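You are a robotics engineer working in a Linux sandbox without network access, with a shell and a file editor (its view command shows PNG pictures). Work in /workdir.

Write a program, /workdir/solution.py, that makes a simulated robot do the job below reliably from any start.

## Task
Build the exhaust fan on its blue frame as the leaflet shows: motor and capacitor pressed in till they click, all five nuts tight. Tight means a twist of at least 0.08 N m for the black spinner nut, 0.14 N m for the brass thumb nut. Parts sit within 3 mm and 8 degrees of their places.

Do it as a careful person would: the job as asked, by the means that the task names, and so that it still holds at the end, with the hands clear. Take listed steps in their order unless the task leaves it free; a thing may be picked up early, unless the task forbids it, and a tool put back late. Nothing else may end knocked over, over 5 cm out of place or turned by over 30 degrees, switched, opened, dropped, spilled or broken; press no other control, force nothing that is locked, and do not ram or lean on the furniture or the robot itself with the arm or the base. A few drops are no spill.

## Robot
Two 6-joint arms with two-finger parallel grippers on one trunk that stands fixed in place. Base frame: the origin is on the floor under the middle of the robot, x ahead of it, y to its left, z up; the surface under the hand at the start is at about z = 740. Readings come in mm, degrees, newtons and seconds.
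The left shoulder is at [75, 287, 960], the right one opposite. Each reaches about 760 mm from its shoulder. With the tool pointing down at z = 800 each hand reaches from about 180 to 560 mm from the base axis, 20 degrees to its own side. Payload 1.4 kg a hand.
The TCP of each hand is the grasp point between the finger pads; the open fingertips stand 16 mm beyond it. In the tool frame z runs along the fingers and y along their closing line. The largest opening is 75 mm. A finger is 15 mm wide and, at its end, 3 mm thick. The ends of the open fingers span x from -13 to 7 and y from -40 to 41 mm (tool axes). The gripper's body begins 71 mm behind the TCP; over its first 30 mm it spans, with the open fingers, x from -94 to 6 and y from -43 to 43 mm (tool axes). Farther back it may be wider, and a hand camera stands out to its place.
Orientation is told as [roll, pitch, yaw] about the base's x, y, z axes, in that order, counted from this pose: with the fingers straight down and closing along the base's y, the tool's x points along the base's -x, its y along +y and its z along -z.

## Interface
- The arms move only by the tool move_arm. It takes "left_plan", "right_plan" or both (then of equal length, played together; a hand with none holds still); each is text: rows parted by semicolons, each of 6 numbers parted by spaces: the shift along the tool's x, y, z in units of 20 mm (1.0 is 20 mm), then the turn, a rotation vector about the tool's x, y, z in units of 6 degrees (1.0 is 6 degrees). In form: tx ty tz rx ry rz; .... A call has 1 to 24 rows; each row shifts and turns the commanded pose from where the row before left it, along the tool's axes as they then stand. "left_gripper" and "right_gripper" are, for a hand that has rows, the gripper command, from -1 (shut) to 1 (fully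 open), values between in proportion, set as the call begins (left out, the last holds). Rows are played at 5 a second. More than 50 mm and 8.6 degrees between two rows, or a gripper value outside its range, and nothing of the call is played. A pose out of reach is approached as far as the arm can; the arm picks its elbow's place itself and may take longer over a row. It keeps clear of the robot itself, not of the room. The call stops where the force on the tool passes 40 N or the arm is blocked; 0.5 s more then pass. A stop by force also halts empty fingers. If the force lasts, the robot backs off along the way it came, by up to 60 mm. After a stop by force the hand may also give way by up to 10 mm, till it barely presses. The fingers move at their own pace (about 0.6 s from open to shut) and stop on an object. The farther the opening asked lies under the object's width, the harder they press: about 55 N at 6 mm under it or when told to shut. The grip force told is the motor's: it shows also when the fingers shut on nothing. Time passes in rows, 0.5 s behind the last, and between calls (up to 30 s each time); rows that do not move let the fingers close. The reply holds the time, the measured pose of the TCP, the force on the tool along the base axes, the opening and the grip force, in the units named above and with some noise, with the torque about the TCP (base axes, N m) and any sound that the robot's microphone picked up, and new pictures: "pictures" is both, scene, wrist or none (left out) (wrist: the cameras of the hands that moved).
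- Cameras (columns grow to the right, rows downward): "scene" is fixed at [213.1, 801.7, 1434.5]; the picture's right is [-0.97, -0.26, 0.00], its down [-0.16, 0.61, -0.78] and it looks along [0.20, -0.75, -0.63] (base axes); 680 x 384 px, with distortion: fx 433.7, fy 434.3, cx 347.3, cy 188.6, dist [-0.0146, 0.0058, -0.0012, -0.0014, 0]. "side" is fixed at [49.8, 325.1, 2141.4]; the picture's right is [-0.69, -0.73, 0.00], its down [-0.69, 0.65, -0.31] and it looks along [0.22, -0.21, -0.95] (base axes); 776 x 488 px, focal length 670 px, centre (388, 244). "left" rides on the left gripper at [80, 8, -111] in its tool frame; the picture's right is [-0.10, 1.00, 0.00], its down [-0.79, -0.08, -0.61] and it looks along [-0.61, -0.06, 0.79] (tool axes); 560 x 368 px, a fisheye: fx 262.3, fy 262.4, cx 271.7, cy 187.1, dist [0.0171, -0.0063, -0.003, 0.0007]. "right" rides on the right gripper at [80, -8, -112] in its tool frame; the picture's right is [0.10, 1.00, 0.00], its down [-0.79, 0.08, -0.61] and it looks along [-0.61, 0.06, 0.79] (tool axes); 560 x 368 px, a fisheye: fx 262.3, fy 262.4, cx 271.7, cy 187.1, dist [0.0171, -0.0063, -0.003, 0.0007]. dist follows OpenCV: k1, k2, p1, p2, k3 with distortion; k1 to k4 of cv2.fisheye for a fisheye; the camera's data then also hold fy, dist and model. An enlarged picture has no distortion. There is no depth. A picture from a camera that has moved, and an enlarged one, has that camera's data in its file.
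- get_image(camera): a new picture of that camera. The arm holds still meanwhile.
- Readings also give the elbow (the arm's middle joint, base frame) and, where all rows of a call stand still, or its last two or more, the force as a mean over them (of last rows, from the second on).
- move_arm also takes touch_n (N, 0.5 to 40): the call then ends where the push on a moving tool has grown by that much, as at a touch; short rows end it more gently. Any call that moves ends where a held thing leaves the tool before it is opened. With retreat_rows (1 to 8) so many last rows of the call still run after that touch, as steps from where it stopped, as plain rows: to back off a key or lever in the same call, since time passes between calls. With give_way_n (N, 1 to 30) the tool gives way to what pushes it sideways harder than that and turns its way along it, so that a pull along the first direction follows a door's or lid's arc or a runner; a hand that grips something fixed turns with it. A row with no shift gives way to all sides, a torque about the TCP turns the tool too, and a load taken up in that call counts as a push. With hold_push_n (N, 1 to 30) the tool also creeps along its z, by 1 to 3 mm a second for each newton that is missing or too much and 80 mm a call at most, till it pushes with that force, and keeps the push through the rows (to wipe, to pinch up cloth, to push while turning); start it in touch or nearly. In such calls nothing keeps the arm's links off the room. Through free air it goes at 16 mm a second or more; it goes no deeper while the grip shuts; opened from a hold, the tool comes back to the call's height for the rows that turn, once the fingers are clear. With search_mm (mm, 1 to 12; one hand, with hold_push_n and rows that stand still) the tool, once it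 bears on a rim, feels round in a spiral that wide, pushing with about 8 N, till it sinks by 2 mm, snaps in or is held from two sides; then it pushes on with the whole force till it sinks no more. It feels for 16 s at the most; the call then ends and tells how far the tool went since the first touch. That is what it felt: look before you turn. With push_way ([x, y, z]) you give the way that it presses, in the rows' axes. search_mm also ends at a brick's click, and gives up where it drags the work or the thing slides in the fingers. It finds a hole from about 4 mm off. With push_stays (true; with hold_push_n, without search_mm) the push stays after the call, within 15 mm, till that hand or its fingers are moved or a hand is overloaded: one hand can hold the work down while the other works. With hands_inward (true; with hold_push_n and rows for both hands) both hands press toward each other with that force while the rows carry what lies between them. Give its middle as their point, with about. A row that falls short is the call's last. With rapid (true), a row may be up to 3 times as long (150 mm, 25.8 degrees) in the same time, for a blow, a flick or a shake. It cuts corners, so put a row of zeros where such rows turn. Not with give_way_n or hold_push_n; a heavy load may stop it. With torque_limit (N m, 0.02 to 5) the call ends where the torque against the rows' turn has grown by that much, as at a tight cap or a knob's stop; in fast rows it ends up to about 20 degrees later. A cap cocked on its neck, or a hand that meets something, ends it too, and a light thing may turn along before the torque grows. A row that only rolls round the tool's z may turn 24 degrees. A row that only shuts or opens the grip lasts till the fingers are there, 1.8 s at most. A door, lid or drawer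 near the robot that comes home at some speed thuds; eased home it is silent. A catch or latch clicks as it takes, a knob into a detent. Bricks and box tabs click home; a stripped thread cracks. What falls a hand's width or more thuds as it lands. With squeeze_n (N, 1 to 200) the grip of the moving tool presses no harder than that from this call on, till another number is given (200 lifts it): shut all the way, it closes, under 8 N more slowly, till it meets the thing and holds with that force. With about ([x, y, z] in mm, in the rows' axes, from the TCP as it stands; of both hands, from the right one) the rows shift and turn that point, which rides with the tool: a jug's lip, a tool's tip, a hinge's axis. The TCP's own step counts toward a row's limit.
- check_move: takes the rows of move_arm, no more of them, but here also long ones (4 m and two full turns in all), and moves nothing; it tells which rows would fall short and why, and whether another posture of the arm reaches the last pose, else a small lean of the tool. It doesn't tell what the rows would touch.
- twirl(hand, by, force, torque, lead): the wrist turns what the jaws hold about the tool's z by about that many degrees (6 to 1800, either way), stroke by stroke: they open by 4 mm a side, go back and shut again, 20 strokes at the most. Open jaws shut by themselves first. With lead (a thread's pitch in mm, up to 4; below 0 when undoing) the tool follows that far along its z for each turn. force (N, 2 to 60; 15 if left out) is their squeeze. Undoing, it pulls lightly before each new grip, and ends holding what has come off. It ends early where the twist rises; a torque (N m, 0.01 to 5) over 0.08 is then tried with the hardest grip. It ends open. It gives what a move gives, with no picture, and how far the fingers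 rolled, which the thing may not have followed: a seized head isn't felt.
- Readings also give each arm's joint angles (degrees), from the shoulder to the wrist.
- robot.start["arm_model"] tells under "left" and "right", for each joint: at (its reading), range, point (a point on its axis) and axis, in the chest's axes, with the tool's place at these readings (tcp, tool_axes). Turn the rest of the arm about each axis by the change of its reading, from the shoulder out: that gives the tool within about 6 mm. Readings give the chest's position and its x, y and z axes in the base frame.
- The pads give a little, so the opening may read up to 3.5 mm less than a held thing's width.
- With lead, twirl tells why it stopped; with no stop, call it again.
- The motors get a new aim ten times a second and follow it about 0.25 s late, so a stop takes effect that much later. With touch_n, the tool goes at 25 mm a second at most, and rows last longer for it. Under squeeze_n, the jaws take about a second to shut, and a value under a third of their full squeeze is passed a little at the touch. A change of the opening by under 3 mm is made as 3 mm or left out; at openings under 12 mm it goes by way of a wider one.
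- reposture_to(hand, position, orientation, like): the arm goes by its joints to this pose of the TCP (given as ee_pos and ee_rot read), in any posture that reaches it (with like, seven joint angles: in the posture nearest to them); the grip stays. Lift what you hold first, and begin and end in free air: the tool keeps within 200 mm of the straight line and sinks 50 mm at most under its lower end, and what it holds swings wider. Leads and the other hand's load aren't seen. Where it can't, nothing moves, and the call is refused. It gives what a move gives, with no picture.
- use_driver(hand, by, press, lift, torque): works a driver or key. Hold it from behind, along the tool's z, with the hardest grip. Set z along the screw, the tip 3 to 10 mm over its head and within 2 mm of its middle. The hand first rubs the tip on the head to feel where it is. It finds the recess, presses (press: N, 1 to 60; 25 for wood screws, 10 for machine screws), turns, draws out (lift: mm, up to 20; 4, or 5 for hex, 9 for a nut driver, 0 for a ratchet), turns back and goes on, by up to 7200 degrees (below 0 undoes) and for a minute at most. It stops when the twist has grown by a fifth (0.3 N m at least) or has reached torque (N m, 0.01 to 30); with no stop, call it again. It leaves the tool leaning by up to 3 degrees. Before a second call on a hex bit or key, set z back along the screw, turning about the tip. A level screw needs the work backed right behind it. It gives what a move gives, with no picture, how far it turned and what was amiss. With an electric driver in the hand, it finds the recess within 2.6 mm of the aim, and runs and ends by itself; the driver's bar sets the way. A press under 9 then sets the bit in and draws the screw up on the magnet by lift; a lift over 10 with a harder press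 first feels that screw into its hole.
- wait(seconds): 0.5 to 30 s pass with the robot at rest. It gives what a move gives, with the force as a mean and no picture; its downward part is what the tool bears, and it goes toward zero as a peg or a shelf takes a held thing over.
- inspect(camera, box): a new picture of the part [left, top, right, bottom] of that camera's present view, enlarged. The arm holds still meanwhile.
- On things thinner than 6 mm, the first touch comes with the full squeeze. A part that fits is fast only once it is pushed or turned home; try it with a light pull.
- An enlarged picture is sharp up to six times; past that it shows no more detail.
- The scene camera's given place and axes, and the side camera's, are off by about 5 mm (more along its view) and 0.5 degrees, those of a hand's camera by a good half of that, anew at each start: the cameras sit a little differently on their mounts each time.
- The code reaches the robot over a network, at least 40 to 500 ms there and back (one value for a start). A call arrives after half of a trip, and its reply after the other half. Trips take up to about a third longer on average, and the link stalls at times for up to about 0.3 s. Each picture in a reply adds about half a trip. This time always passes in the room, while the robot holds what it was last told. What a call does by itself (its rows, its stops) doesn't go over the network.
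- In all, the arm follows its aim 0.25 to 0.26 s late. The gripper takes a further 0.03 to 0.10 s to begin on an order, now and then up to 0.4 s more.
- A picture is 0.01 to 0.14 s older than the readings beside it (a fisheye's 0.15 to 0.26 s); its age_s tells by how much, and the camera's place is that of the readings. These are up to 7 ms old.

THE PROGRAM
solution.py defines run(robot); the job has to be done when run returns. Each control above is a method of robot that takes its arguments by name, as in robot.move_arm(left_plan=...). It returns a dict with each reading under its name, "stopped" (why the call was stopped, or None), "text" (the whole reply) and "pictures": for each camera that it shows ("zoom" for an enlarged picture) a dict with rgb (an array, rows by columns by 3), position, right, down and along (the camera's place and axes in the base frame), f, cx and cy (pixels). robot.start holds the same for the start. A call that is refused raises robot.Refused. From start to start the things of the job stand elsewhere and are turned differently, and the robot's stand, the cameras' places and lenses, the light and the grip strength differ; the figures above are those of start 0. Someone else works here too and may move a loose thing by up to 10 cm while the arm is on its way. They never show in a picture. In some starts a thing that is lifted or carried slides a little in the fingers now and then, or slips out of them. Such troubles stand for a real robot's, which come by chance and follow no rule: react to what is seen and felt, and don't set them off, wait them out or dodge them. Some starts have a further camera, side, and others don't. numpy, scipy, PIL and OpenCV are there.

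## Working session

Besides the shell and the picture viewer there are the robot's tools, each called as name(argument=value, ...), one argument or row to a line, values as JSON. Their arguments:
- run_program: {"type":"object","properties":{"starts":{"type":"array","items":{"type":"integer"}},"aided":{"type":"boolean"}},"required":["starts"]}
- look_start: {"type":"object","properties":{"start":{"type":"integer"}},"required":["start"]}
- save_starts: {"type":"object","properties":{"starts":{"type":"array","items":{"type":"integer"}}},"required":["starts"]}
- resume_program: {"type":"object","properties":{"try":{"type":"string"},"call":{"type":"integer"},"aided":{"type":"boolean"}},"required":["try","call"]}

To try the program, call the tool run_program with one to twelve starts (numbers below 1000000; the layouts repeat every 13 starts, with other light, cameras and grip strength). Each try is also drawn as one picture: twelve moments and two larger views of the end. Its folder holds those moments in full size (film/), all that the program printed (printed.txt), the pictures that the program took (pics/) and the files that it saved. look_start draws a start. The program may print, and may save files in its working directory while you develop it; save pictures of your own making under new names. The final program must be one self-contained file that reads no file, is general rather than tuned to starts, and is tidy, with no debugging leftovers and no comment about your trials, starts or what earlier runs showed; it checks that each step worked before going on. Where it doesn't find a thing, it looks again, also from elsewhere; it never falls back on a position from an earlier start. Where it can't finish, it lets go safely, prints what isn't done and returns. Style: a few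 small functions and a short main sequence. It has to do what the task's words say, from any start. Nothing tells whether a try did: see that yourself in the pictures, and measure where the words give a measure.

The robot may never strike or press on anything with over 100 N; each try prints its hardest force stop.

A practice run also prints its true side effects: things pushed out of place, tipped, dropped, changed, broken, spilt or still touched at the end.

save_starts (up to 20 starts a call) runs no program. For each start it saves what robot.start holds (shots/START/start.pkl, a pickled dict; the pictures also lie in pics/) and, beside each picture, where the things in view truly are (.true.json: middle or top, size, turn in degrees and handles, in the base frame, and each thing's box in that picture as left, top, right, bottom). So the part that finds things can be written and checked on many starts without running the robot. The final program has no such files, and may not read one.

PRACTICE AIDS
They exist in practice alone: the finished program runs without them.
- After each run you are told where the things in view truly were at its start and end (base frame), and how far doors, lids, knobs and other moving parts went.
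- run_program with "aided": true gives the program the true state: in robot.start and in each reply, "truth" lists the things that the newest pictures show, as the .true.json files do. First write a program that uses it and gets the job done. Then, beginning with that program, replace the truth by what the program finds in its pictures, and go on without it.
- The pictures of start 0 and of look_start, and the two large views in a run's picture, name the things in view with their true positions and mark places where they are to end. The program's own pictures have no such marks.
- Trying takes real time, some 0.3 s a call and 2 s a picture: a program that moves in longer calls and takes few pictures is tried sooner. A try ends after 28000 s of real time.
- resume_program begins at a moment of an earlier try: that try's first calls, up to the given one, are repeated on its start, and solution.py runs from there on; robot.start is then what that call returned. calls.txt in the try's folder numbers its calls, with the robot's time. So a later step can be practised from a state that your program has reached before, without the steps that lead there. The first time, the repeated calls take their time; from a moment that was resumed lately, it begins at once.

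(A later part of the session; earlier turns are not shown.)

```bash
cd /workdir && cat src/10_geometry.py src/20_solids.py src/30_parts.py
```

```text
"""Builds the exhaust fan on its blue frame. Lengths are in mm, angles in degrees, poses are 4 x 4."""
import itertools
from dataclasses import dataclass
from functools import cached_property

import cv2
import numpy as np
from scipy.optimize import least_squares
from scipy.spatial import ConvexHull

# ---------------------------------------------------------------- poses and arm kinematics

TABLE = 740.0
UP = np.array([0.0, 0.0, 1.0])
FINGERS_DOWN = np.diag([-1.0, 1.0, -1.0])
SHOULDER = {"left": np.array([60.0, 300.0, 960.0]), "right": np.array([60.0, -300.0, 960.0])}
UPPER_ARM, FOREARM, WRIST_LINK, WRIST_TO_TCP = 264.0, (245.0, 0.0, 60.0), 74.03, (44.0, 0.0, 166.3)
JOINT_LOW = np.array([-140, -88, 22, -88, -88, -118])
JOINT_HIGH = np.array([140, 118, 175, 88, 88, 118])


class Trouble(Exception):
    """A step did not work out."""


def norm(v, axis=None):
    return np.linalg.norm(v, axis=axis)


def unit(v):
    return np.asarray(v, float) / (norm(v) + 1e-12)


def wrap(angle, period=360):
    return (angle + period / 2) % period - period / 2


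def turn(x=0.0, y=0.0, z=0.0):
    """The rotation matrix of a rotation vector."""
    return cv2.Rodrigues(np.radians([float(x), float(y), float(z)]))[0]


def turn_of(rotation):
    return np.degrees(cv2.Rodrigues(np.ascontiguousarray(rotation[:3, :3]))[0].ravel())


def angle_between(a, b):
    return np.degrees(np.arccos(np.clip(unit(a) @ unit(b), -1, 1)))


def bearing(v):
    return np.degrees(np.arctan2(v[1], v[0]))


def pose(position=(0, 0, 0), rotation=np.eye(3)):
    result = np.eye(4)
    result[:3, :3], result[:3, 3] = rotation, position
    return result


def inverse(p):
    return pose(-p[:3, :3].T @ p[:3, 3], p[:3, :3].T)


def spun(angle):
    return pose(rotation=turn(z=angle))


def carry(p, points):
    return np.asarray(points, float) @ p[:3, :3].T + p[:3, 3]


def moved(p, change):
    """The pose shifted by change[:3] and turned about its origin by change[3:], both in the outer axes."""
    return pose(p[:3, 3] + change[:3], turn(*change[3:]) @ p[:3, :3])


def raised(p, height):
    return moved(p, height * UP)


def change_to(goal, start):
    return np.r_[goal[:3, 3] - start[:3, 3], turn_of(goal[:3, :3] @ start[:3, :3].T)]


def tool_axes(yaw, lean=0.0):
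    """Fingers down, leaning toward the bearing yaw; the hand's camera is on the opposite side."""
    return turn(z=yaw) @ turn(y=-lean) @ FINGERS_DOWN


def forward(side, joints):
    a, b, c, d, e, f = joints
    swing = turn(z=a)
    wrist_axes = turn(y=b + c + d - 180)
    wrist = [20, 0, 0] + turn(y=b)[:, 2] * UPPER_ARM + turn(y=b + c - 90) @ FOREARM - wrist_axes[:, 2] * WRIST_LINK
    axes = swing @ wrist_axes @ turn(x=e) @ FINGERS_DOWN @ turn(z=f)
    return pose(SHOULDER[side] + swing @ wrist + axes @ WRIST_TO_TCP, axes)


def joints_for(side, tool):
    """The joint angles for a tool pose, or for a stack of them; beyond the arm's reach the elbow comes out straight."""
    x, y, z = (tool[..., :3, 3] - tool[..., :3, :3] @ WRIST_TO_TCP - SHOULDER[side]).T
    a = np.arctan2(y, x)
    ahead, left, up = (tool[..., row, :3].T for row in range(3))
    ahead, left = np.cos(a) * ahead + np.sin(a) * left, np.cos(a) * left - np.sin(a) * ahead
    e, pitch = np.arcsin(np.clip(left[2], -1, 1)), np.arctan2(-ahead[2], -up[2])
    f = np.arctan2((ahead[0] * np.sin(pitch) + up[0] * np.cos(pitch)) * np.sin(e) + left[0] * np.cos(e),
                   up[0] * np.sin(pitch) - ahead[0] * np.cos(pitch))
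    out, z = np.hypot(x, y) + WRIST_LINK * np.sin(pitch) - 20, z + WRIST_LINK * np.cos(pitch)
    forearm = norm(FOREARM)
    bend = np.arccos(np.clip((out ** 2 + z ** 2 - UPPER_ARM ** 2 - forearm ** 2) / (2 * UPPER_ARM * forearm), -1, 1))
    b = np.arctan2(out, z) - np.arctan2(forearm * np.sin(bend), UPPER_ARM + forearm * np.cos(bend))
    c = bend + np.arctan2(FOREARM[2], FOREARM[0])
    return np.degrees([a, b, c, pitch + np.pi - b - c, e, f]).T


# ---------------------------------------------------------------- solids and their edges
# An edge sample is a row of six numbers: a point and the edge's direction there.

def line(a, b, step=2.0):
    a, b = np.array(a, float), np.array(b, float)
    count = int(max(2, norm(b - a) // step))
    return np.c_[a + np.outer((np.arange(count) + 0.5) / count, b - a), np.tile(unit(b - a), (count, 1))]


def lines(corners, step=2.0):
    return np.vstack([line(a, b, step) for a, b in zip(corners, corners[1:])])


def ring(radius, z, at=(0, 0), span=(0, 360)):
    count = int((12 + 6 * radius ** 0.6) * (span[1] - span[0]) / 360)
    a = np.radians(span[0] + (span[1] - span[0]) * (np.arange(count) + 0.5) / count)
    return np.c_[at[0] + radius * np.cos(a), at[1] + radius * np.sin(a), a * 0 + z, -np.sin(a), np.cos(a), a * 0]


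def carry_edges(p, edges):
    return np.c_[carry(p, edges[:, :3]), edges[:, 3:] @ p[:3, :3].T]


def quartered(edges):
    return np.vstack([carry_edges(spun(90 * k), edges) for k in range(4)])


def faces_of(corners):
    return np.unique(ConvexHull(corners).equations.round(6), axis=0)


class Lathe:
    """A convex outline of (radius, height) corners, spun about an upright axis."""

    def __init__(self, corners, at=(0, 0), rings=None, limbs=None, span=(0, 360)):
        corners = np.array(corners, float)
        self.at = np.array(at, float)
        solid = corners[:, 0].min() == 0
        self.faces = faces_of(np.vstack([corners, corners * [-1, 1]]) if solid else corners)
        self.radius = corners[:, 0].max()
        heights = corners[corners[:, 0] == self.radius, 1]
        self.limbs = [(heights.min(), heights.max())] if limbs is None else limbs
        rings = corners[corners[:, 0] > 0] if rings is None else rings
        self.rings = [ring(r, z, at, span) for r, z in rings]
        outline = lines(np.c_[corners, corners[:, 0] * 0][list(range(len(corners))) + [0]], 5)
        self.points = np.vstack([ring(r, z, at)[::2 if r > 8 else 5, :3] for r, z in np.r_[outline[:, :2], corners]])

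    def distance(self, points):
        flat = np.c_[np.hypot(*(points[:, :2] - self.at).T), points[:, 2]]
        return (flat @ self.faces[:, :2].T + self.faces[:, 2]).max(1)

    def edges(self, eye):
        away = eye[:2] - self.at
        half = np.arccos(min(1, self.radius / (norm(away) + 1e-9)))
        angles = np.arctan2(away[1], away[0]) + np.array([-half, half])
        sides = self.at + self.radius * np.c_[np.cos(angles), np.sin(angles)]
        return self.rings + [line([*p, low], [*p, high], 1.5 + (high - low) / 25)
                             for p in sides for low, high in self.limbs if high - low > 2]


class Block:
    """The convex hull of some corners, less an upright round hole through the origin."""

    def __init__(self, corners, hole=0):
        self.corners, self.hole = np.array(corners, float), hole
        self.faces = faces_of(self.corners)
        axes = [np.linspace(a, b, int((b - a) / 7) + 2) for a, b in zip(self.corners.min(0), self.corners.max(0))]
        grid = np.array(list(itertools.product(*axes)))
        self.points = np.vstack([self.corners, grid[abs(self.distance(grid) + 1.9) < 2]])

    def distance(self, points):
        outer = (points @ self.faces[:, :3].T + self.faces[:, 3]).max(1)
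        return np.maximum(outer, self.hole - np.hypot(*points[:, :2].T)) if self.hole else outer

    def edges(self, eye):
        return []


def bulk(corners):
    """A round solid that takes up room but shows no edges."""
    return Lathe(corners, rings=[], limbs=[])


def box(xs, ys, zs, hole=0):
    return Block(list(itertools.product(xs, ys, zs)), hole)


class Shape:
    """Some solids, and further edges (marks) that show on them."""

    def __init__(self, *solids, marks=()):
        self.solids, self.marks = solids, list(marks)
        self.points = np.vstack([solid.points for solid in solids])
        self.middle = (self.points.min(0) + self.points.max(0)) / 2
        self.reach = norm(self.points - self.middle, 1).max()

    def distance(self, points):
        return np.min([solid.distance(points) for solid in self.solids], 0)

    def edges(self, eye):
        return np.vstack(self.marks + [edge for solid in self.solids for edge in solid.edges(eye)])

    def hides(self, points, eye, margin):
        """Which of the points it hides from the eye, if grown by the margin."""
        rays = eye - points
        rays /= norm(rays, 1)[:, None]
        closest = ((self.middle - points) * rays).sum(1)
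        near = norm(points + rays * closest[:, None] - self.middle, 1) < self.reach + margin
        along = np.maximum(closest - self.reach, 0.5)
        end = np.minimum(closest + self.reach, norm(eye - points, 1))
        hidden = np.zeros(len(points), bool)
        open_rays = np.flatnonzero(near & (along < end))
        while len(open_rays):
            gap = self.distance(points[open_rays] + rays[open_rays] * along[open_rays, None]) - margin
            hidden[open_rays] = gap < 0
            along[open_rays] += np.maximum(gap, 0.7)
            open_rays = open_rays[(gap >= 0) & (along[open_rays] < end[open_rays])]
        return hidden


# ---------------------------------------------------------------- the hand and the fan's parts

FINGER_TIP = [(x, y, z) for x, z, thick in ((6.9, 16.3, 2.8), (-5.6, 16.3, 2.8), (-14, 5.7, 4.5), (6.9, -12.5, 7.6),
                                            (-31, -12.5, 7.6)) for y in (0, thick)]
FINGER_ROOT = [(x, y, z) for x, z, thick in ((6.9, -12.5, 7.6), (-31, -12.5, 7.6), (6.9, -66, 29), (-94, -62, 29))
               for y in (0.5, thick)]
FINGER_EDGES = np.vstack([
    lines([(-5.6, 0.17, 15), (-14, -0.14, 3.25), (-32, 1.04, -14.2)]), line((6, 0.9, 16.3), (6, 2.1, 16.3), 0.15),
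    lines([(6.9, 3.25, 12.3), (6.9, 5.2, 1), (6.9, 7.59, -12.5), (6.9, 10.72, -20.2), (6.9, 18.1, -38)])])
FINGERS = {side: Shape(*(Block(np.array(piece) * [1, side, 1]) for piece in (FINGER_TIP, FINGER_ROOT)))
           for side in (1, -1)}
PALM = Shape(box((-94, 9), (-50, 50), (-101, -62)), box((-82, -6), (-38, 38), (-270, -101)))
CAMERA = Shape(box((66, 112), (-26, 26), (-146, -100)), box((-10, 70), (-16, 16), (-140, -112)))


def hand_shapes(tool, opening):
    return [(PALM, tool)] + [(finger, tool @ pose((0, side * opening / 2, 0))) for side, finger in FINGERS.items()]


def hand_corners(tool, opening):
    shapes = hand_shapes(tool, opening) + [(CAMERA, tool)]
    return np.vstack([carry(place, solid.corners) for shape, place in shapes for solid in shape.solids])


def finger_outline(opening):
    """The fingers' outline as the hand's camera sees it."""
    edges = FINGER_EDGES + [0, opening / 2, 0, 0, 0, 0]
    return Shape(box((-1, 1), (-1, 1), (0, 2)), marks=[edges, edges * [1, -1, 1, 1, -1, 1]])


@dataclass(eq=False)
class Kind:
    """A kind of part. Its origin is in the middle of its foot, and its z axis points up when it is in place."""
    name: str
    shape: Shape
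    colour: str
    paint: np.ndarray  # points that have this colour
    patch: tuple  # the least and the greatest size of its colour's patch in a picture
    width: float = 0  # between the fingers
    pinches: tuple = ()  # the height of the grip, and how far the fingertips reach past it; the best first
    count: int = 1
    symmetry: int = 0  # the turn after which it looks the same; 0 if it is round
    tilts: tuple = (0,)  # the angles of its axis from upright at which it can rest
    reversible: bool = False
    room: float = 5.5  # beside each finger on the way in
    pinch_aside: float = 0


@dataclass(eq=False)
class Part:
    kind: Kind
    place: np.ndarray
    held: np.ndarray = None  # its pose in the tool's axes while a hand has it
    seat: np.ndarray = None  # its pose in the frame's axes once it is built in

    @property
    def shape(self):
        return self.kind.shape

    @property
    def points(self):
        return carry(self.place, self.shape.points)

    @property
    def middle(self):
        return carry(self.place, self.shape.middle)

    @property
    def tilt(self):
        return angle_between(self.place[:3, 2], UP)


def dots(*rings):
    return np.vstack([ring(radius, z)[:, :3] for radius, z in rings])


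STUDS = [(x, y) for x in (-66.0, 66.0) for y in (-66.0, 66.0)]
STUD_TOP, SHAFT_TOP, SMALL_CUP = 100.1, 97.0, (52.9, 0.0)
SQUARE = quartered(line([80, -70, 0], [80, 70, 0], 5))


def frame_shape():
    spokes = [carry_edges(spun(90 * k), line([34, side * half, 5], [55, side * half, 5], 4))
              for k, half in enumerate((12.5, 7.05, 7.05, 7.05)) for side in (1, -1)]
    cups = [Lathe([(inner, 0), (outer, 0), (outer, top), (inner, top)], at, [(outer, top), (inner, top)], [], span)
            for inner, outer, top, at, span in ((25.4, 29.6, 20.45, (0, 0), (-70, 250)),
                                                (10.35, 12.87, 18.5, SMALL_CUP, (0, 360)))]
    studs = [Lathe([(0, 5), (2.9, 5), (2.9, STUD_TOP - 0.6), (2.4, STUD_TOP), (0, STUD_TOP)], stud,
                   [(2.4, STUD_TOP)], [(6, 20), (88, 99)]) for stud in STUDS]
    return Shape(box((-80, 80), (-80, 80), (0, 5), hole=65.8), box((-66, 66), (-7.05, 7.05), (0, 5)),
                 box((-7.05, 7.05), (-66, 66), (0, 5)), box((0, 66), (-12.5, 12.5), (0, 5)), *cups, *studs,
                 marks=[SQUARE + [0, 0, 5, 0, 0, 0], quartered(ring(65.8, 5, span=(18, 72)))] + spokes)


def motor_shape():
    key = [(-6, -25), (-6, -35.3), (6, -35.3), (6, -25)]
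    return Shape(Lathe([(0, 0), (23.1, 0), (25, 1.9), (25, 34.1), (23.1, 36), (0, 36)]),
                 bulk([(0, 36), (7.7, 36), (7.7, 39), (0, 39)]),
                 Lathe([(0, 39), (3.92, 39), (3.92, 80.7), (0, 80.7)], rings=[(3.92, 80.7)]),
                 Lathe([(0, 80), (2.75, 80), (2.75, 91.4), (2.3, 92), (0, 92)], rings=[(2.3, 92)], limbs=[(83, 91)]),
                 box((-6, 6), (-35.3, -24), (4, 22)),
                 marks=[lines([(x, y, z) for x, y in key], 1) for z in (4, 22)]
                 + [line((x, y, 4), (x, y, 22), 1.5) for x, y in key[1:3]])


def guard_shape():
    arm = [carry_edges(spun(45), line([70, y, 2], [83, y, 2], 3)) for y in (-5.4, 5.4)]
    lug = np.vstack([ring(3.5, 2.2, (66, 66)), ring(9.7, 2.2, (66, 66), (-80, 170))] + arm)
    lugs = [Block(carry(spun(45 + 90 * k), box((60, 102), (-5, 5), (0, 1.9)).corners)) for k in range(4)]
    return Shape(Lathe([(0, 25), (20.65, 25), (20.65, 37), (19.5, 39), (0, 39)], rings=[(19.05, 39), (4.65, 39)]),
                 bulk([(0, 0), (66, 0), (52, 15), (21, 25), (0, 25)]), *lugs, marks=[ring(67.2, 2.2), quartered(lug)])


def duct_shape():
    return Shape(box((-80, 80), (-80, 80), (30, 33), hole=61),
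                 Lathe([(61, 0), (63.5, 0), (63.5, 33), (61, 33)], rings=[(61, 0), (61, 33)], limbs=[]),
                 marks=[SQUARE + [0, 0, 33, 0, 0, 0], quartered(ring(3.8, 33, (66, 66)))])


FRAME = Kind("frame", frame_shape(), "blue", dots((73, 5)), (60, 200), 59.2, ((16, 8), (17, 6), (18, 5)),
             symmetry=360, room=4)
ROTOR = Kind("rotor", Shape(Lathe([(4.44, 0), (17.9, 0), (17.9, 18), (4.44, 18)], rings=[(17.9, 18)], limbs=[]),
                            Lathe([(4.44, 18), (11.85, 18), (11.85, 30), (4.44, 30)]),
                            bulk([(17, 0), (55, 0), (55, 17.5), (17, 17.5)])),
             "red", dots((8, 30), (15, 18)), (35, 120), 23.7, ((25.5, 5), (27, 4), (28, 3.5)), tilts=(0, 180))
GUARD = Kind("guard", guard_shape(), "blue", dots((8, 39), (13, 39)), (14, 45), 41.3, ((33, 6), (35, 5), (36, 4)),
             symmetry=90)
DUCT = Kind("duct", duct_shape(), "white", dots((70, 33)), (55, 190), 19, ((31.5, 5),),
            symmetry=90, room=4.5, pinch_aside=70.5)
MOTOR = Kind("motor", motor_shape(), "grey", dots((25, 6), (25, 14), (18, 36)), (24, 75), 7.9, ((52, 9), (60, 9)),
             symmetry=360, tilts=(0, 90), room=8)
SPACER = Kind("spacer", Shape(Lathe([(3.43, 1.2), (4.63, 0), (6.98, 0), (6.98, 75.7), (6.76, 76), (4.63, 76), (3.43, 74.8)],
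                                    rings=[(6.98, 0), (4.63, 0), (3.43, 1.2), (6.85, 76), (4.63, 76), (3.43, 74.8)])),
              "grey", dots((5.7, 76), (5.7, 0)), (5, 22), 14, ((64, 10), (66, 4)), count=4, tilts=(0, 90), reversible=True)
CAPACITOR = Kind("capacitor", Shape(Lathe([(0, 0), (8.45, 0), (9.93, 1.3), (9.93, 38.6), (8.5, 40), (0, 40)], limbs=[(2, 17)]),
                                    Lathe([(0, 17.85), (10.2, 17.85), (10.2, 33.85), (0, 33.85)])),
                 "grey", dots((10, 6), (10, 13), (5, 40), (5, 0)), (12, 42), 20.3, ((30, 7), (30, 4)), tilts=(0, 90, 180))
SPINNER = Kind("spinner nut", Shape(Lathe([(0, 2), (12.9, 2), (12.9, 14.1), (10.85, 18), (0, 18)]),
                                    bulk([(0, 0), (8, 0), (8, 2), (0, 2)])),
               "black", dots((13, 8), (13, 12), (9, 2)), (12, 42), 25.8, ((9.5, 6.5), (11, 4.5)), tilts=(0, 90, 180))
NUT = Kind("thumb nut", Shape(Lathe([(3.42, 6), (11.35, 6), (11.35, 15), (3.42, 15)], rings=[(11.35, 6), (11.3, 15), (3.42, 15)]),
                              Lathe([(3.42, 0), (5.9, 0), (5.9, 6), (3.42, 6)], rings=[(5.9, 0), (3.42, 0)])),
           "yellow", dots((7.5, 15), (8.5, 6), (11.4, 10.5)), (8, 36), 22.5, ((10.5, 7.5), (10.5, 5), (11.5, 4)),
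           count=4, tilts=(0, 50, 90, 180))
COLLAR = Kind("collar", Shape(Lathe([(4.38, 0.6), (5, 0), (8.88, 0), (8.88, 12), (5, 12), (4.38, 11.4)],
                                    rings=[(8.88, 0.4), (4.38, 0.6), (8.88, 11.8), (4.38, 11.4)])),
              "yellow", dots((7, 12), (7, 0), (8.9, 6)), (8, 30), 17.7, ((7.5, 5), (9, 4), (10, 3.5)),
              tilts=(0, 90), reversible=True)
BOARD = Kind("board", Shape(box((-75, 75), (-100, 100), (0, 8)),
                            marks=[lines([(-75, -100, 8), (75, -100, 8), (75, 100, 8), (-75, 100, 8), (-75, -100, 8)], 5)]),
             "wood", dots((40, 8)), (0, 0))
LOOSE_KINDS = [ROTOR, GUARD, DUCT, MOTOR, SPACER, CAPACITOR, SPINNER, NUT, COLLAR]
```

```bash
cd /workdir && cat src/40_vision.py src/45_recognise.py
```

```text
# ---------------------------------------------------------------- fitting shapes to pictures

LIGHT_AND_HUES = np.array([[0.3, 0.55, 0.15], [1.2, -1.2, 0], [0.6, 0.6, -1.2]], np.float32)


def camera_pose(picture):
    u, _, v = np.linalg.svd(np.array([picture["right"], picture["down"], picture["along"]]).T)
    return pose(picture["position"], u @ v)


def sample(image, pixels):
    pixels = np.asarray(pixels, np.float32)
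    grid = pixels.reshape(len(pixels), -1, 2)
    values = cv2.remap(image, grid[..., 0], grid[..., 1], cv2.INTER_LINEAR, borderMode=cv2.BORDER_REPLICATE)
    return values.reshape(pixels.shape[:-1] + image.shape[2:])


class View:
    """A picture, the pose of its camera and the (shape, pose) pairs that block the sight."""

    def __init__(self, picture, camera, blockers=()):
        self.rgb, self.camera, self.blockers = picture["rgb"], camera, list(blockers)
        self.focal = np.array([picture["f"], picture.get("fy", picture["f"])])
        self.centre = np.array([picture["cx"], picture["cy"]])
        self.fisheye = picture["dist"] if picture.get("model") == "fisheye" else None
        self.size = np.array(self.rgb.shape[1::-1])
        self.tones = cv2.GaussianBlur(self.rgb.astype(np.float32) @ LIGHT_AND_HUES.T, (0, 0), 1.0)

    @cached_property
    def colours(self):
        return colour_masks(self.rgb)

    @property
    def eye(self):
        return self.camera[:3, 3]

    def bent(self, angle):
        return angle * (1 + sum(k * angle ** (2 * i + 2) for i, k in enumerate(self.fisheye)))

    def pixels(self, points):
        p = carry(inverse(self.camera), np.atleast_2d(points))
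        if self.fisheye is None:
            return self.centre + self.focal * p[:, :2] / np.maximum(p[:, 2:], 1)
        radius = np.hypot(p[:, :1], p[:, 1:2]) + 1e-9
        return self.centre + self.focal * p[:, :2] / radius * self.bent(np.arctan2(radius, p[:, 2:]))

    def shows(self, points, border=4):
        pixels = self.pixels(points)
        return ((pixels > border) & (pixels < self.size - 1 - border)).all(1)

    def scale(self, point):
        """Pixels to the mm at a point."""
        return self.focal[0] / norm(point - self.eye)

    def blocked(self, points, margin=0.8):
        hidden = np.zeros(len(points), bool)
        for shape, place in self.blockers:
            back = inverse(place)
            hidden |= shape.hides(carry(back, points), carry(back, self.eye), margin)
        return hidden

    def edges_of(self, shape, place):
        """The shape's edge samples that are in sight, in its own axes."""
        eye = carry(inverse(place), self.eye)
        edges = shape.edges(eye)
        edges = edges[self.shows(carry(place, edges[:, :3]))]
        edges = edges[~shape.hides(edges[:, :3], eye, -0.08)]
        return edges[~self.blocked(carry(place, edges[:, :3]))]

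    def across(self, edges):
        """Where edge samples fall in the picture, and the directions across them."""
        pixels = self.pixels(edges[:, :3])
        along = self.pixels(edges[:, :3] + 0.1 * edges[:, 3:]) - pixels
        return pixels, along[:, ::-1] * [1, -1] / (norm(along, 1)[:, None] + 1e-9)

    def nearest_steps(self, pixels, normals, spread):
        """For each pixel: how far along its normal the likeliest step in tone lies, and how clear it is."""
        steps = np.arange(-int(2 * spread) - 3, int(2 * spread) + 4)
        tones = np.mean([sample(self.tones, (pixels + side * normals[:, ::-1] * [1, -1])[:, None]
                                + steps[:, None] * normals[:, None]) for side in (-1.5, 0, 1.5)], 0)
        slope = norm(tones[:, 2:] - tones[:, :-2], 2)
        before, here, after = slope[:, :-2], slope[:, 1:-1], slope[:, 2:]
        contrast = here / (tones[:, 2:-2, 0] + 25) * (here >= before) * (here > after)
        best = (np.minimum(contrast, 0.25) * np.exp(-0.5 * (steps[2:-2] / spread) ** 2)).argmax(1)
        at = np.arange(len(best)), best
        fraction = 0.5 * (before[at] - after[at]) / (before[at] - 2 * here[at] + after[at] - 1e-6)
        return steps[2:-2][best] + np.clip(fraction, -0.5, 0.5), np.clip((contrast[at] - 0.03) / 0.1, 0, 1)


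def edge_errors(view, edges, place, spread):
    """Misses in pixels, their weights, and how they change with the pose."""
    edges = carry_edges(place, edges)
    pixels, normals = view.across(edges)
    misses, weights = view.nearest_steps(pixels, normals, spread)
    slopes = np.array([((view.pixels(edges[:, :3] + 0.05 * axis) - pixels) * normals).sum(1) / 0.05
                       for axis in np.eye(3)]).T
    return misses, weights, np.c_[slopes, np.radians(np.cross(edges[:, :3] - place[:3, 3], slopes))]


def fit(shape, guess, views, doubt, spread=8.0, start=None):
    """Draws the shape's edges onto those in the views. doubt: how far the guess may be off (6 numbers).
    Gives the pose and the share of the edges in sight that were met."""
    place = guess if start is None else start
    stiffness = np.diag(1 / np.square(doubt, dtype=float))
    schedule = [max(2.0, spread * 0.7 ** k) for k in range(int(np.log(spread / 2) / 0.36) + 4)]
    for step, width in enumerate(schedule):
        if step % 3 == 0:
            seen = [(view, view.edges_of(shape, place)) for view in views]
            seen = [(view, edges) for view, edges in seen if len(edges) > 8]
            if not seen:
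                return guess, 0.0
        misses, clear, slopes = map(np.concatenate, zip(*(edge_errors(*pair, place, width) for pair in seen)))
        change, back = np.zeros(6), change_to(guess, place)
        for soft in width / np.array([1, 2, 3, 3]):
            weights = clear / (1 + ((misses - slopes @ change) / soft) ** 2) ** 2 * 16 / len(misses) / soft ** 2
            change = np.linalg.solve(slopes.T @ (slopes * weights[:, None]) + stiffness,
                                     slopes.T @ (weights * misses) + stiffness @ back)
        place = moved(place, change)
    return place, float(np.mean(clear * (abs(misses - slopes @ change) < 1.2)))


def slide(shape, guesses, view, reach):
    """Slides each guess up to reach mm over the picture to where it meets the most edges; best first."""
    scale = view.scale(carry(guesses[0], shape.middle))
    step = max(2.0, reach * scale / 14)
    tones = cv2.GaussianBlur(view.tones, (0, 0), step * 0.6)
    slopes = [cv2.Sobel(tones, -1, *order) * step / 8 / (tones[..., :1] + 25) for order in ((1, 0), (0, 1))]
    ticks = np.arange(-int(reach * scale / step), int(reach * scale / step) + 1) * step
    shifts = np.array([s for s in itertools.product(ticks, ticks) if np.hypot(*s) <= reach * scale])
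    results = []
    for guess in guesses:
        edges = view.edges_of(shape, guess)
        if len(edges) < 12:
            continue
        pixels, normals = view.across(carry_edges(guess, edges[::1 + len(edges) // 160]))
        dx, dy = (sample(slope, pixels + shifts[:, None]) for slope in slopes)
        across = norm(dx * normals[:, :1] + dy * normals[:, 1:], 2)
        along = norm(dx * normals[:, 1:] - dy * normals[:, :1], 2)
        scores = np.minimum(np.maximum(across - 1.5 * along, 0), 0.12).mean(1)
        middle = carry(guess, shape.middle)
        per_mm = (view.pixels(middle + np.eye(3)[:2]) - view.pixels(middle)).T
        results.append((scores.max(), moved(guess, np.r_[np.linalg.solve(per_mm, shifts[scores.argmax()]), 0])))
    return [place for _, place in sorted(results, key=lambda result: -result[0])]


def ground_points(view, pixels, height):
    """Where the rays through the pixels meet a level plane."""
    flat = (np.atleast_2d(pixels) - view.centre) / view.focal
    if view.fisheye is None:
        rays = np.c_[flat, np.ones(len(flat))]
    else:
        radius = norm(flat, 1)[:, None] + 1e-9
        angles = np.linspace(0, 1.5, 200)
        angle = np.interp(radius, view.bent(angles), angles)
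        rays = np.c_[flat / radius * np.sin(angle), np.cos(angle)]
    rays = rays @ view.camera[:3, :3].T
    return view.eye + rays * ((height - view.eye[2]) / np.minimum(rays[:, 2], -1e-3))[:, None]


def colour_masks(rgb):
    """Which pixels have each of the parts' colours."""
    rgb = cv2.GaussianBlur(rgb.astype(np.float32), (0, 0), 0.7) + 4
    red, blue = np.log(rgb[..., 0] / rgb[..., 1]), np.log(rgb[..., 2] / rgb[..., 1])
    light = rgb.mean(2)
    wood = (red > 0.15) & (red < 0.42) & (blue < -0.2) & (blue > -0.6)
    light = light / (np.median(light[wood]) if wood.mean() > 0.05 else 95)
    plain = (red - blue < 0.3) & (abs(red) < 0.18) & (abs(blue) < 0.2)
    return {"blue": (blue > 0.17) & (red < -0.15), "red": (red > 0.55) & (blue > -0.25),
            "orange": (red > 0.5) & (blue <= -0.25) & (blue > -0.8), "yellow": (blue < -0.68) & (red < 0.5),
            "white": plain & (light > 1.2), "grey": plain & (light > 0.65), "black": (red - blue < 0.4) & (light < 0.8),
            "wood": wood}


def blobs(mask):
    """The pixels of each patch, the largest first."""
    count, labels, stats, _ = cv2.connectedComponentsWithStats(mask.astype(np.uint8))
    order = [k for k in 1 + np.argsort(-stats[1:, cv2.CC_STAT_AREA]) if stats[k, cv2.CC_STAT_AREA] >= 6]
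    return [np.argwhere(labels == k)[:, ::-1].astype(float) for k in order[:60]]


# ---------------------------------------------------------------- recognising parts

KEY_POINTS = np.array([(x, y, z) for x in (-6.2, 0, 6.2) for y in (-27, -31, -35.5) for z in (6, 13, 22.2)])


def in_sight(view, shape, place, points):
    """Those of a shape's own points that the view shows, in the outer axes."""
    points = points[~shape.hides(points, carry(inverse(place), view.eye), -0.15)]
    points = carry(place, points)
    points = points[view.shows(points)]
    return points[~view.blocked(points)]


def has_colour(view, colour, points):
    columns, rows = view.pixels(points).round().astype(int).T
    return view.colours[colour][rows, columns] if len(points) else np.zeros(0, bool)


def colour_share(view, kind, place):
    return np.mean(np.r_[has_colour(view, kind.colour, in_sight(view, kind.shape, place, kind.paint)), 0.5])


def key_turned_right(view, place):
    """The motor spun about its shaft so that its key lies on the orange in the view."""
    def score(spin):
        return (has_colour(view, "orange", in_sight(view, MOTOR.shape, place @ spun(spin), KEY_POINTS)) - 0.4).sum()
    return place @ spun(max(range(0, 360, 5), key=score))


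def label_evidence(view, place):
    """Above zero if the capacitor's label, with its print and its two rims, is at the end where the pose has it."""
    heights = np.arange(3, 37.01, 0.25)
    toward = bearing(carry(inverse(place), view.eye))
    angles = np.radians(toward + np.arange(-60, 61, 4))
    points = carry(place, [(10.1 * np.cos(a), 10.1 * np.sin(a), z) for z in heights for a in angles])
    light = sample(view.tones, view.pixels(points).reshape(len(heights), -1, 2))[..., 0]
    light[(view.blocked(points, 1.5) | ~view.shows(points)).reshape(light.shape)] = np.nan
    light = np.ma.masked_invalid(light)
    printed = (light < 0.55 * np.ma.median(light)).filled(False).sum(1)
    bend = abs(np.ma.median((2 * light[3:-3] - light[:-6] - light[6:]) / np.ma.median(light), 1)).filled(0)

    def marks(z):
        rims = sum(bend[abs(z[3:-3] - rim) < 0.8].max() for rim in (17.85, 33.85))
        return min(printed[z > 23].sum() / 40, 3) + 30 * rims
    return marks(heights) - marks(40 - heights)


def turned_over(kind, place):
    return place @ pose(2 * kind.shape.middle[2] * UP, turn(x=180))


def resting_poses(kind, view, pixel):
    """The ways in which a part could rest on the table so that its colour shows at the pixel."""
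    for tilt in kind.tilts:
        level = tilt in (0, 180)
        for yaw in range(0, 360, 12) if not level else range(0, 90, 6) if kind.symmetry == 90 else [0]:
            place = pose(rotation=turn(z=yaw) @ turn(y=tilt))
            heights = carry(place, kind.shape.points)[:, 2]
            anchor = carry(place, 76 * UP if kind is SPACER and level else kind.paint.mean(0))
            floor = TABLE + (8 if kind is SPACER and level else 0)
            place[:3, 3] = ground_points(view, pixel, floor + anchor[2] - heights.min())[0] - anchor
            yield place


def examine(kind, view, guesses, reach, doubt):
    """The pose near one of the guesses that fits the view best, and a mark from 0 to 1."""
    best = None, 0.0
    for tilt in {round(angle_between(guess[:3, 2], UP)) for guess in guesses}:
        alike = [guess for guess in guesses if round(angle_between(guess[:3, 2], UP)) == tilt]
        tipping = 0.7 if tilt < 3 or tilt > 177 else 8
        sizes = [10, 10, doubt, tipping, tipping, 8]
        for start in slide(kind.shape, alike, view, reach)[:4]:
            place, share = fit(kind.shape, start, [view], sizes)
            if kind is MOTOR:
                place, share = fit(kind.shape, key_turned_right(view, place), [view], sizes, 5)
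            if kind is CAPACITOR and share > 0.3 and label_evidence(view, place) < 0:
                place, share = fit(kind.shape, turned_over(kind, place), [view], sizes, 4)
            mark = share * min(1, colour_share(view, kind, place) / 0.7)
            if mark > best[1]:
                best = place, mark
    return best
```

```bash
cd /workdir && cat src/50_hand.py src/60_travel.py src/70_calibrate.py
```

```text
# ---------------------------------------------------------------- moving a hand

FULLY_OPEN = 74.9


def row_text(before, after):
    step = inverse(before) @ after
    return " ".join("%.5f" % value for value in np.r_[step[:3, 3] / 20, turn_of(step) / 6])


def nearest_on(path, reading):
    """Where along its path a stopped arm now aims."""
    between = [moved(a, change_to(b, a) * share) for a, b in zip(path, path[1:]) for share in np.linspace(0, 1, 25)]
    return min(between, key=lambda aim: norm(change_to(aim, reading)))


class Hand:
    """One arm. Its poses are true ones: the readings corrected by the errors found in calibration."""

    def __init__(self, robot, side):
        self.robot, self.side, self.reply = robot, side, robot.start
        self.errors = np.zeros(12)  # six joint offsets, a shift of the shoulder, a turn of the camera
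        self.aim = self.reading
        self.mount = inverse(self.reading) @ camera_pose(robot.start["pictures"][side])
        self.lens = robot.start["pictures"][side]
        self.load = None

    @property
    def reading(self):
        roll, pitch, yaw = self.reply[self.side + "_ee_rot"]
        return pose(self.reply[self.side + "_ee_pos"], turn(z=yaw) @ turn(y=pitch) @ turn(x=roll) @ FINGERS_DOWN)

    @property
    def opening(self):
        return self.reply[self.side + "_width"]

    @property
    def force(self):
        return np.array(self.reply[self.side + "_ft_force"])

    @property
    def tool(self):
        return self.corrected(self.reading)

    @property
    def goal(self):
        return self.corrected(self.aim)

    def corrected(self, reading):
        return pose(self.errors[6:9]) @ forward(self.side, joints_for(self.side, reading) + self.errors[:6])

    def joints(self, tool):
        return joints_for(self.side, pose(-self.errors[6:9]) @ tool) - self.errors[:6]

    def slack(self, tool):
        """How many degrees the joint nearest to its limit has left at a pose."""
        joints = self.joints(tool)
        return np.minimum(joints - JOINT_LOW, JOINT_HIGH - joints).min(-1)

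    def camera_at(self, tool):
        return tool @ pose(rotation=turn(*self.errors[9:])) @ self.mount

    def call(self, control, **arguments):
        self.reply = getattr(self.robot, control)(**arguments)
        return self.reply

    def play(self, path, opening=None, **options):
        """Plays joint angles as rows. Gives the reason if the arm was stopped."""
        if opening is not None:
            options[self.side + "_gripper"] = float(np.clip(2 * opening / FULLY_OPEN - 1, -1, 1))
        aims = [forward(self.side, joints) for joints in path]
        for first in range(0, len(aims), 24):
            part = [self.aim] + aims[first:first + 24]
            options[self.side + "_plan"] = ";".join(map(row_text, part, part[1:]))
            stopped = self.call("move_arm", **options)["stopped"]
            self.aim = nearest_on(part, self.reading) if stopped else part[-1]
            if stopped:
                return stopped
        return None

    def straight(self, start, end, step):
        change = change_to(end, start)
        count = int(max(norm(change[:3]) / step, norm(change[3:]) / min(7.5, step))) + 1
        return [self.joints(moved(start, change * (k + 1) / count)) for k in range(count)]

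    def swung(self, start, end, step=40):
        first, last = self.joints(start), self.joints(end)
        for count in itertools.count(1 + int(abs(last - first).max() / 8)):
            path = np.linspace(first, last, count + 1)
            tools = [forward(self.side, joints) for joints in path]
            changes = np.array(list(map(change_to, tools, tools[1:])))
            if norm(changes[:, :3], 1).max() < step and norm(changes[:, 3:], 1).max() < 8:
                return list(path[1:])

    def shift(self, change, step=12, **options):
        return self.play(self.straight(self.goal, moved(self.goal, change), step), **options)

    def move(self, tool, step=12, **options):
        """Goes straight by what is missing to the pose."""
        return self.shift(change_to(tool, self.tool), step, **options)

    def stay(self, rows=1, **options):
        return self.play([self.joints(self.goal)] * rows, **options)

    def settle(self, tool, within=0.6, tries=4):
        for _ in range(tries):
            change = change_to(tool, self.tool)
            if norm(change[:3]) < within and norm(change[3:]) < within + 0.3:
                break
            self.shift(change * [1, 1, 1, 0.6, 0.6, 0.6] * 0.85)

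    def view(self, picture):
        tool = self.tool
        load = [(self.load.shape, tool @ self.load.held)] if self.load else []
        return View(picture, self.camera_at(tool), hand_shapes(tool, self.opening) + load)

    def zoom(self, points):
        """An enlarged picture that holds the points."""
        lens = View(self.lens, self.camera_at(self.tool))
        pixels = lens.pixels(points)
        low, high = pixels.min(0), pixels.max(0)
        size = np.clip((high - low).max(), 80, lens.size[1])
        corner = np.clip((low + high - size) / 2, 0, lens.size - size)
        reply = self.robot.inspect(camera=self.side, box=[int(v) for v in np.r_[corner, corner + size]])
        return self.view(reply["pictures"]["zoom"])

    def wide_view(self):
        return self.view(self.robot.get_image(camera=self.side)["pictures"][self.side])


# ---------------------------------------------------------------- getting about

CLEAR_HEIGHT = TABLE + 145


def hover(hand, tool, load=None):
    """The pose lifted till the hand and its load pass over everything, and drawn in till it is in reach."""
    points = hand_corners(tool, FULLY_OPEN)
    if load:
        points = np.vstack([points, carry(tool @ load.held, load.shape.points)])
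    tool = raised(tool, max(0, CLEAR_HEIGHT - points[:, 2].min()))
    inward = unit((SHOULDER[hand.side] - tool[:3, 3]) * [1, 1, 0])
    for _ in range(40):
        if hand.joints(tool)[2] > JOINT_LOW[2] + 3:
            break
        tool = moved(tool, np.r_[4 * inward, 0])
    return tool


def travel(hand, tool, **options):
    """Goes up, across above everything, and down to the pose."""
    start, end = hover(hand, hand.goal, hand.load), hover(hand, tool, hand.load)
    across = [hover(hand, hand.corrected(forward(hand.side, joints)), hand.load)
              for joints in hand.swung(start, end, 34)]
    path = hand.straight(hand.goal, start, 25)
    for before, after in zip([start] + across, across):
        path += hand.swung(before, after, 48)
    if norm(change_to(tool, end)) > 1:
        path += path[-1:] + hand.straight(end, tool, 25)
    stopped = hand.play(path, **options)
    if stopped:
        raise Trouble("the %s arm was stopped on its way: %s" % (hand.side, stopped))


def park(hand):
    outward = 1 if hand.side == "left" else -1
    travel(hand, pose(SHOULDER[hand.side] + [190, 130 * outward, 30], tool_axes(35 * outward)))


def look_pose(hand, point, distance, twist=0.0, slant=0.0):
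    """A pose in free air from which the camera sees the point just beyond the fingertips, as steeply as it can."""
    toward = bearing(point - SHOULDER[hand.side])
    for further, lean, share in itertools.product((0, 50, 100, 200), np.arange(slant - 10, 56, 5), (1, 0.5, 0)):
        axes = tool_axes(toward, lean) @ turn(z=twist * share)
        target = hand.mount[:3, 3] * [1, 0, 1] + (distance + further) * turn(y=-17)[:, 2]
        tool = pose(point - axes @ target, axes)
        if hand.slack(tool) > 6 and hand_corners(tool, FULLY_OPEN)[:, 2].min() > CLEAR_HEIGHT - 1:
            return tool
    raise Trouble("the %s camera has no view of %s" % (hand.side, point.round()))


def look(hand, point, distance, twist=0.0, slant=0.0):
    travel(hand, look_pose(hand, np.asarray(point, float), distance, twist, slant))
    hand.stay()


# ---------------------------------------------------------------- calibration

CALIBRATION_LOOKS = [(300, 0, 0), (280, 55, 10), (380, 0, 25), (290, -55, 10), (270, 0, 35), (400, -25, 0)]
ERROR_SIZES = np.array([1, 1, 1.5, 5, 2, 3, 2, 2, 2, 0.4, 0.4, 0.4])


def find_mount(hand):
    """Finds where the camera sits on the hand, from the outline of the fingers."""
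    tool = hand.tool
    view = hand.zoom(carry(tool, [(7, -hand.opening / 2 - 14, -20), (7, hand.opening / 2 + 14, -20), (0, 0, 30)]))
    view.camera, view.blockers = hand.mount, []
    outline = finger_outline(hand.opening)
    doubt = [6, 6, 6, 0.02, 0.02, 0.02]
    guesses = [pose(unit(hand.mount[:3, 3]) * depth) for depth in (-8, -4, 0, 4, 8)]
    fingers, share = max((fit(outline, pose(), [view], doubt, 8, start) for start in slide(outline, guesses, view, 14)),
                         key=lambda result: result[1])
    if share > 0.6:
        hand.mount = inverse(fingers) @ hand.mount
    return share > 0.6


def sight_frame(hand, near, yaws, reach):
    """Fits the frame in an enlarged picture while the arm's errors are still unknown."""
    view = hand.zoom(near + [(x, y, 40) for x in (-85 - reach, 85 + reach) for y in (-85 - reach, 85 + reach)])
    starts = slide(FRAME.shape, [pose(near, turn(z=yaw)) for yaw in yaws], view, reach + 15)[:6]
    doubt = [40, 40, 40, 8, 8, 10]
    rough = max((fit(FRAME.shape, start, [view], doubt, 16) for start in starts), key=lambda result: result[1])[0]
    place, share = max((fit(FRAME.shape, rough @ spun(90 * k), [view], doubt, 8) for k in range(4)),
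                       key=lambda result: result[1])
    return (place, inverse(view.camera) @ place) if share > 0.6 else (None, None)


def blue_spot(hand):
    """The middle of the largest blue patch on the table that the camera shows."""
    view = hand.wide_view()
    for pixels in blobs(colour_masks(view.rgb)["blue"]):
        points = ground_points(view, pixels, TABLE + 5)
        middle = (np.percentile(points, 3, 0) + np.percentile(points, 97, 0)) / 2
        if 200 < middle[0] < 800 and abs(middle[1]) < 450 and 70 < np.ptp(points[:, :2], axis=0).min() < 320:
            return middle - 5 * UP
    return None


def solve_errors(hands, sightings, frame):
    """The arms' errors that make all sightings agree on one frame lying flat. Gives it, and each sighting's miss."""
    def misses(values):
        for k, hand in enumerate(hands):
            hand.errors = values[12 * k:12 * k + 12]
        flat = pose((*values[24:26], TABLE), turn(z=values[26]))
        changes = [change_to(hand.camera_at(hand.corrected(reading)) @ seen, flat) for hand, reading, seen in sightings]
        return flat, np.array(changes) / [1, 1, 1, 0.25, 0.25, 0.25]

    start = np.r_[hands[0].errors, hands[1].errors, frame[:2, 3], bearing(frame[:, 0])]
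    best = least_squares(lambda v: np.r_[misses(v)[1].ravel(), v[:24] / np.tile(ERROR_SIZES, 2)], start,
                         loss="soft_l1", f_scale=2).x
    flat, left_over = misses(best)
    return flat, norm(left_over, 1)


def calibrate(hands):
    """Looks at the frame from several sides with each hand, to learn the errors of its joints and camera."""
    sightings, frame = [], None
    for hand, other in (hands, hands[::-1]):
        park(other)
        spots = [(480, 80, TABLE), (420, -120, TABLE), (400, 250, TABLE)] if frame is None else [frame[:3, 3]] * 3
        mounted, own = False, []
        for attempt in range(14):
            distance, twist, slant = CALIBRATION_LOOKS[attempt % len(CALIBRATION_LOOKS)]
            look(hand, frame[:3, 3] if own else spots[attempt % 3], distance + (0 if own else 70), twist, slant)
            mounted = mounted or find_mount(hand)
            place, seen = sight_frame(hand, frame[:3, 3], [bearing(frame[:, 0])], 15) if own else (None, None)
            if place is None:
                spot = blue_spot(hand)
                place, seen = (None, None) if spot is None else sight_frame(hand, spot, range(0, 90, 6), 25)
            if place is None or not mounted:
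                continue
            own.append((hand, hand.reading, seen))
            frame, misses = solve_errors(hands, sightings + own, place)
            if misses.max() > 8:  # the frame has been moved: only the newest sighting still holds
                sightings, own = [], own[-1:]
                frame, _ = solve_errors(hands, own, place)
            if len(own) == len(CALIBRATION_LOOKS):
                break
        if len(own) < 3:
            raise Trouble("the frame was not found")
        sightings += own
    return frame
```

```bash
cd /workdir && cat dev/hooks.py dev/lib.py dev/build.sh exp/e2.py dev/t3.py dev/t4.py dev/mont.py; ls runs/010_start4 | head -30; ls shots/0 shots/0/pics
```

```text
# ================================================================ DEV HOOKS (not in the final file)
import pickle, time, traceback, os
np.set_printoptions(precision=2, suppress=True, linewidth=220)
DEV = dict(log=[], n=0, out=None, clock=0, truth=None, t0=time.time(), pics=0, calls=0)
def say(*a):
    if DEV['out'] is None: DEV['out'] = open('dev.txt', 'w')
    DEV['out'].write('%6.1f #%d ' % (DEV['clock'], DEV['calls']) + ' '.join(str(np.round(x, 2)) if isinstance(x, (np.ndarray, float)) else str(x) for x in a) + '\n'); DEV['out'].flush()
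def overlay(view, items, gamma=0.7):
    im = (255*(view.rgb[..., ::-1]/255.)**gamma).astype(np.uint8).copy()
    for k, (shape, place) in enumerate(items):
        e = view.edges_of(shape, place)
        if len(e):
            for u in view.pixels(carry(place, e[:, :3])):
                cv2.circle(im, tuple((u*16).astype(int)), 12, [(0,255,0),(255,0,255),(0,255,255),(255,255,0)][k%4], -1, cv2.LINE_AA, 4)
    return im
def snap(view, items=(), tag=''):
    cv2.imwrite('o%04d_%s.jpg' % (DEV['calls'], tag), overlay(view, items), [1, 88])
class Spy:
    def __init__(self, robot): self._r = robot; self.start = robot.start; self.Refused = robot.Refused; DEV['truth'] = robot.start.get('truth')
    def __getattr__(self, name):
        def f(**k):
            r = getattr(self._r, name)(**k); DEV['calls'] += 1
            DEV['clock'] = r.get('clock', DEV['clock']); DEV['pics'] += len(r.get('pictures') or {})
            if r.get('truth'): DEV['truth'] = r['truth']
            DEV['log'].append((name, k, {a: b for a, b in r.items() if a != 'pictures'}, {a: {x: y for x, y in b.items() if x != 'rgb'} for a, b in (r.get('pictures') or {}).items()}))
            if r.get('stopped'): say('STOPPED', name, r['stopped'])
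            return r
        return f
def truth(word):
    return [t for t in DEV['truth'] if word in t['name']]
def extra(r):
    """The reply's text without the readings."""
    return ' | '.join(l for l in r['text'].split('\n') if not l.startswith(('left_', 'right_', 'chest', 'clock')))
def guarded(main):
    def run(robot):
        try: main(Spy(robot))
        except Exception: say(traceback.format_exc()); print(traceback.format_exc()[-600:])
        say('END pics', DEV['pics'], 'real', round(time.time()-DEV['t0']), 'cpu', round(time.process_time()))
        pickle.dump(DEV['log'], open('log.pkl', 'wb'))
    return run
"""Loads src/*.py into this namespace (dev only) and adds drawing helpers."""
import glob as _g, pickle, os, sys, time
for _f in sorted(_g.glob('/workdir/src/*.py')): exec(compile(open(_f).read(), _f, 'exec'))
np.set_printoptions(precision=2, suppress=True, linewidth=200)
def overlay(view, items, sc=1, gamma=0.7):
    im = (255*(view.rgb[..., ::-1]/255.)**gamma).astype(np.uint8)
    im = cv2.resize(im, None, fx=sc, fy=sc, interpolation=cv2.INTER_CUBIC)
    for k, (shape, place) in enumerate(items):
        e = view.edges_of(shape, place)
        if len(e):
            for u in view.pixels(carry(place, e[:, :3])):
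                cv2.circle(im, tuple((((u+.5)*sc-.5)*16).astype(int)), 12, [(0,255,0),(255,0,255),(0,255,255),(255,255,0)][k%4], -1, cv2.LINE_AA, 4)
    return im
def sheet(ims, cols=3, out='/workdir/v/m.png', size=None):
    if size: ims = [cv2.resize(i, None, fx=size/max(i.shape[:2]), fy=size/max(i.shape[:2]), interpolation=cv2.INTER_AREA) for i in ims]
    H = max(i.shape[0] for i in ims); W = max(i.shape[1] for i in ims)
    ims = [cv2.copyMakeBorder(i, 0, H-i.shape[0], 0, W-i.shape[1], 0) for i in ims]
    ims += [ims[0]*0]*(-len(ims) % cols)
    cv2.imwrite(out, np.vstack([np.hstack(ims[i:i+cols]) for i in range(0, len(ims), cols)]))
def label(im, s, y=14):
    cv2.putText(im, str(s), (3, y), 0, .5, (0, 0, 0), 3); cv2.putText(im, str(s), (3, y), 0, .5, (0, 255, 255), 1); return im
#!/bin/bash
# usage: dev/build.sh [experiment.py]   (no argument: the plain final file)
cd /workdir
if [ -z "$1" ]; then cat src/*.py > solution.py; else cat src/*.py dev/hooks.py "$@" > solution.py; fi
python3 -m py_compile solution.py && wc -l solution.py
def main(robot):
    hands=[Hand(robot,s) for s in('left','right')]; L,R=hands
    F=calibrate(hands); say('mounts',L.mount[:3,3],R.mount[:3,3],L.errors,R.errors,F[:3,3],bearing(F[:,0]),truth('frame'))
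    L.wide_view(); R.wide_view(); robot.get_image(camera='scene'); T=[]
    for t in list(robot.start['truth'])+list(DEV['truth']):
        if (t['name'],t['centre']) not in [(u['name'],u['centre']) for u in T]: T.append(t)
    out=[]
    for hand,other in((R,L),(L,R)):
        park(other); ns=0
        for t in T:
            c=np.array(t['centre'])
            if (c[1]>0)!=(hand is L): continue
            if 'spacer' in t['name']:
                ns+=1
                if ns>1: continue
            r=max(t['size'])/2+8
            for d,tw,sl in((190+r,0,0),(200+r,25,30),(250+r,-10,55)):
                try: look(hand,c,d,tw,sl)
                except Trouble as e: say(e); continue
                lens=hand.camera_at(hand.tool); pts=c+np.array([lens[:3,0],-lens[:3,0],lens[:3,1],-lens[:3,1]])*r*(1.3 if r>70 else 1.1)
                v=hand.zoom(pts); out.append(dict(t=t,pic=dict(rgb=v.rgb,f=v.focal[0],cx=v.centre[0],cy=v.centre[1]),camera=v.camera,tool=hand.tool,opening=hand.opening,F=F))
    pickle.dump(out,open('views.pkl','wb'))
run=guarded(main)
import sys; sys.path.insert(0,'/workdir/dev')
from lib import *
V=pickle.load(open('runs/010_start4/views.pkl','rb'))+pickle.load(open('runs/010_start5/views.pkl','rb'))
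print([(i,d['t']['name'].split()[-1]) for i,d in enumerate(V)])
ims=[]
for i in map(int,sys.argv[1:]):
    d=V[i]; v=View(d['pic'],d['camera']); ims.append(label(overlay(v,[]),f"{i} {d['t']['name'][-9:]} {d['t']['tilt']}"))
sheet(ims,3)
import sys; sys.path.insert(0,'/workdir/dev')
from lib import *
V=pickle.load(open('runs/010_start4/views.pkl','rb'))+pickle.load(open('runs/010_start5/views.pkl','rb'))
K={'rotor':ROTOR,'guard':GUARD,'duct':DUCT,'motor':MOTOR,'spacer':SPACER,'capacitor':CAPACITOR,'spinner':SPINNER,'thumb':NUT,'collar':COLLAR}
rival={NUT:COLLAR,COLLAR:NUT,CAPACITOR:SPACER,SPACER:CAPACITOR,MOTOR:CAPACITOR}
out={}
for i,d in enumerate(V):
    k=[K[w] for w in K if w in d['t']['name']]
    if not k: continue
    k=k[0]; v=View(d['pic'],d['camera'],hand_shapes(d['tool'],d['opening'])); c=np.array(d['t']['centre'])-[5.4,0,0]+([0,-0,0] if i>36 else [0,7,0])
    if k is SPACER: c[2]=824
    t=time.time(); px=v.pixels(c)[0]; P,q=examine(k,v,list(resting_poses(k,v,px)),30 if k in(MOTOR,DUCT,GUARD,ROTOR) else 14,4); dt=time.time()-t
    s='%d:%.2f'%(i,q)
    if P is not None:
        s+='/t%d(%d)/z%.0f'%(angle_between(P[:3,2],UP),d['t']['tilt'],carry(P,k.shape.points)[:,2].min()-740)
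        if k is CAPACITOR: s+='/L%.1f/y%d'%(label_evidence(v,P),bearing(P[:,2]))
    if k in rival: s+='/r%.2f'%examine(rival[k],v,list(resting_poses(rival[k],v,px)),14,4)[1]
    out.setdefault(k.name,[]).append(s); out[k.name+' time']=[str(round(dt,1))]
for k in out: print(k,' '.join(out[k]))
import sys, cv2, numpy as np
out=sys.argv[1]; cols=int(sys.argv[2]); sc=float(sys.argv[3]); fs=sys.argv[4:]
ims=[]
for f in fs:
    im=cv2.imread(f)
    if sc!=1: im=cv2.resize(im,None,fx=sc,fy=sc,interpolation=cv2.INTER_CUBIC if sc>1 else cv2.INTER_AREA)
    cv2.putText(im,f.split('/')[-1][:-4],(3,14),0,0.45,(0,255,255),1); ims.append(im)
h=max(i.shape[0] for i in ims); w=max(i.shape[1] for i in ims)
rows=(len(ims)+cols-1)//cols
M=np.zeros((rows*h,cols*w,3),np.uint8)
for k,i in enumerate(ims): M[k//cols*h:k//cols*h+i.shape[0],k%cols*w:k%cols*w+i.shape[1]]=i
cv2.imwrite(out,M)
calls.txt
dev.txt
film
film.png
log.pkl
pics
printed.txt
solution.py
views.pkl
shots/0:
pics
start.pkl

shots/0/pics:
000_left.json
000_left.png
000_left.true.json
000_right.json
000_right.png
000_right.true.json
000_scene.json
000_scene.png
000_scene.true.json
000_side.json
000_side.png
000_side.true.json
```

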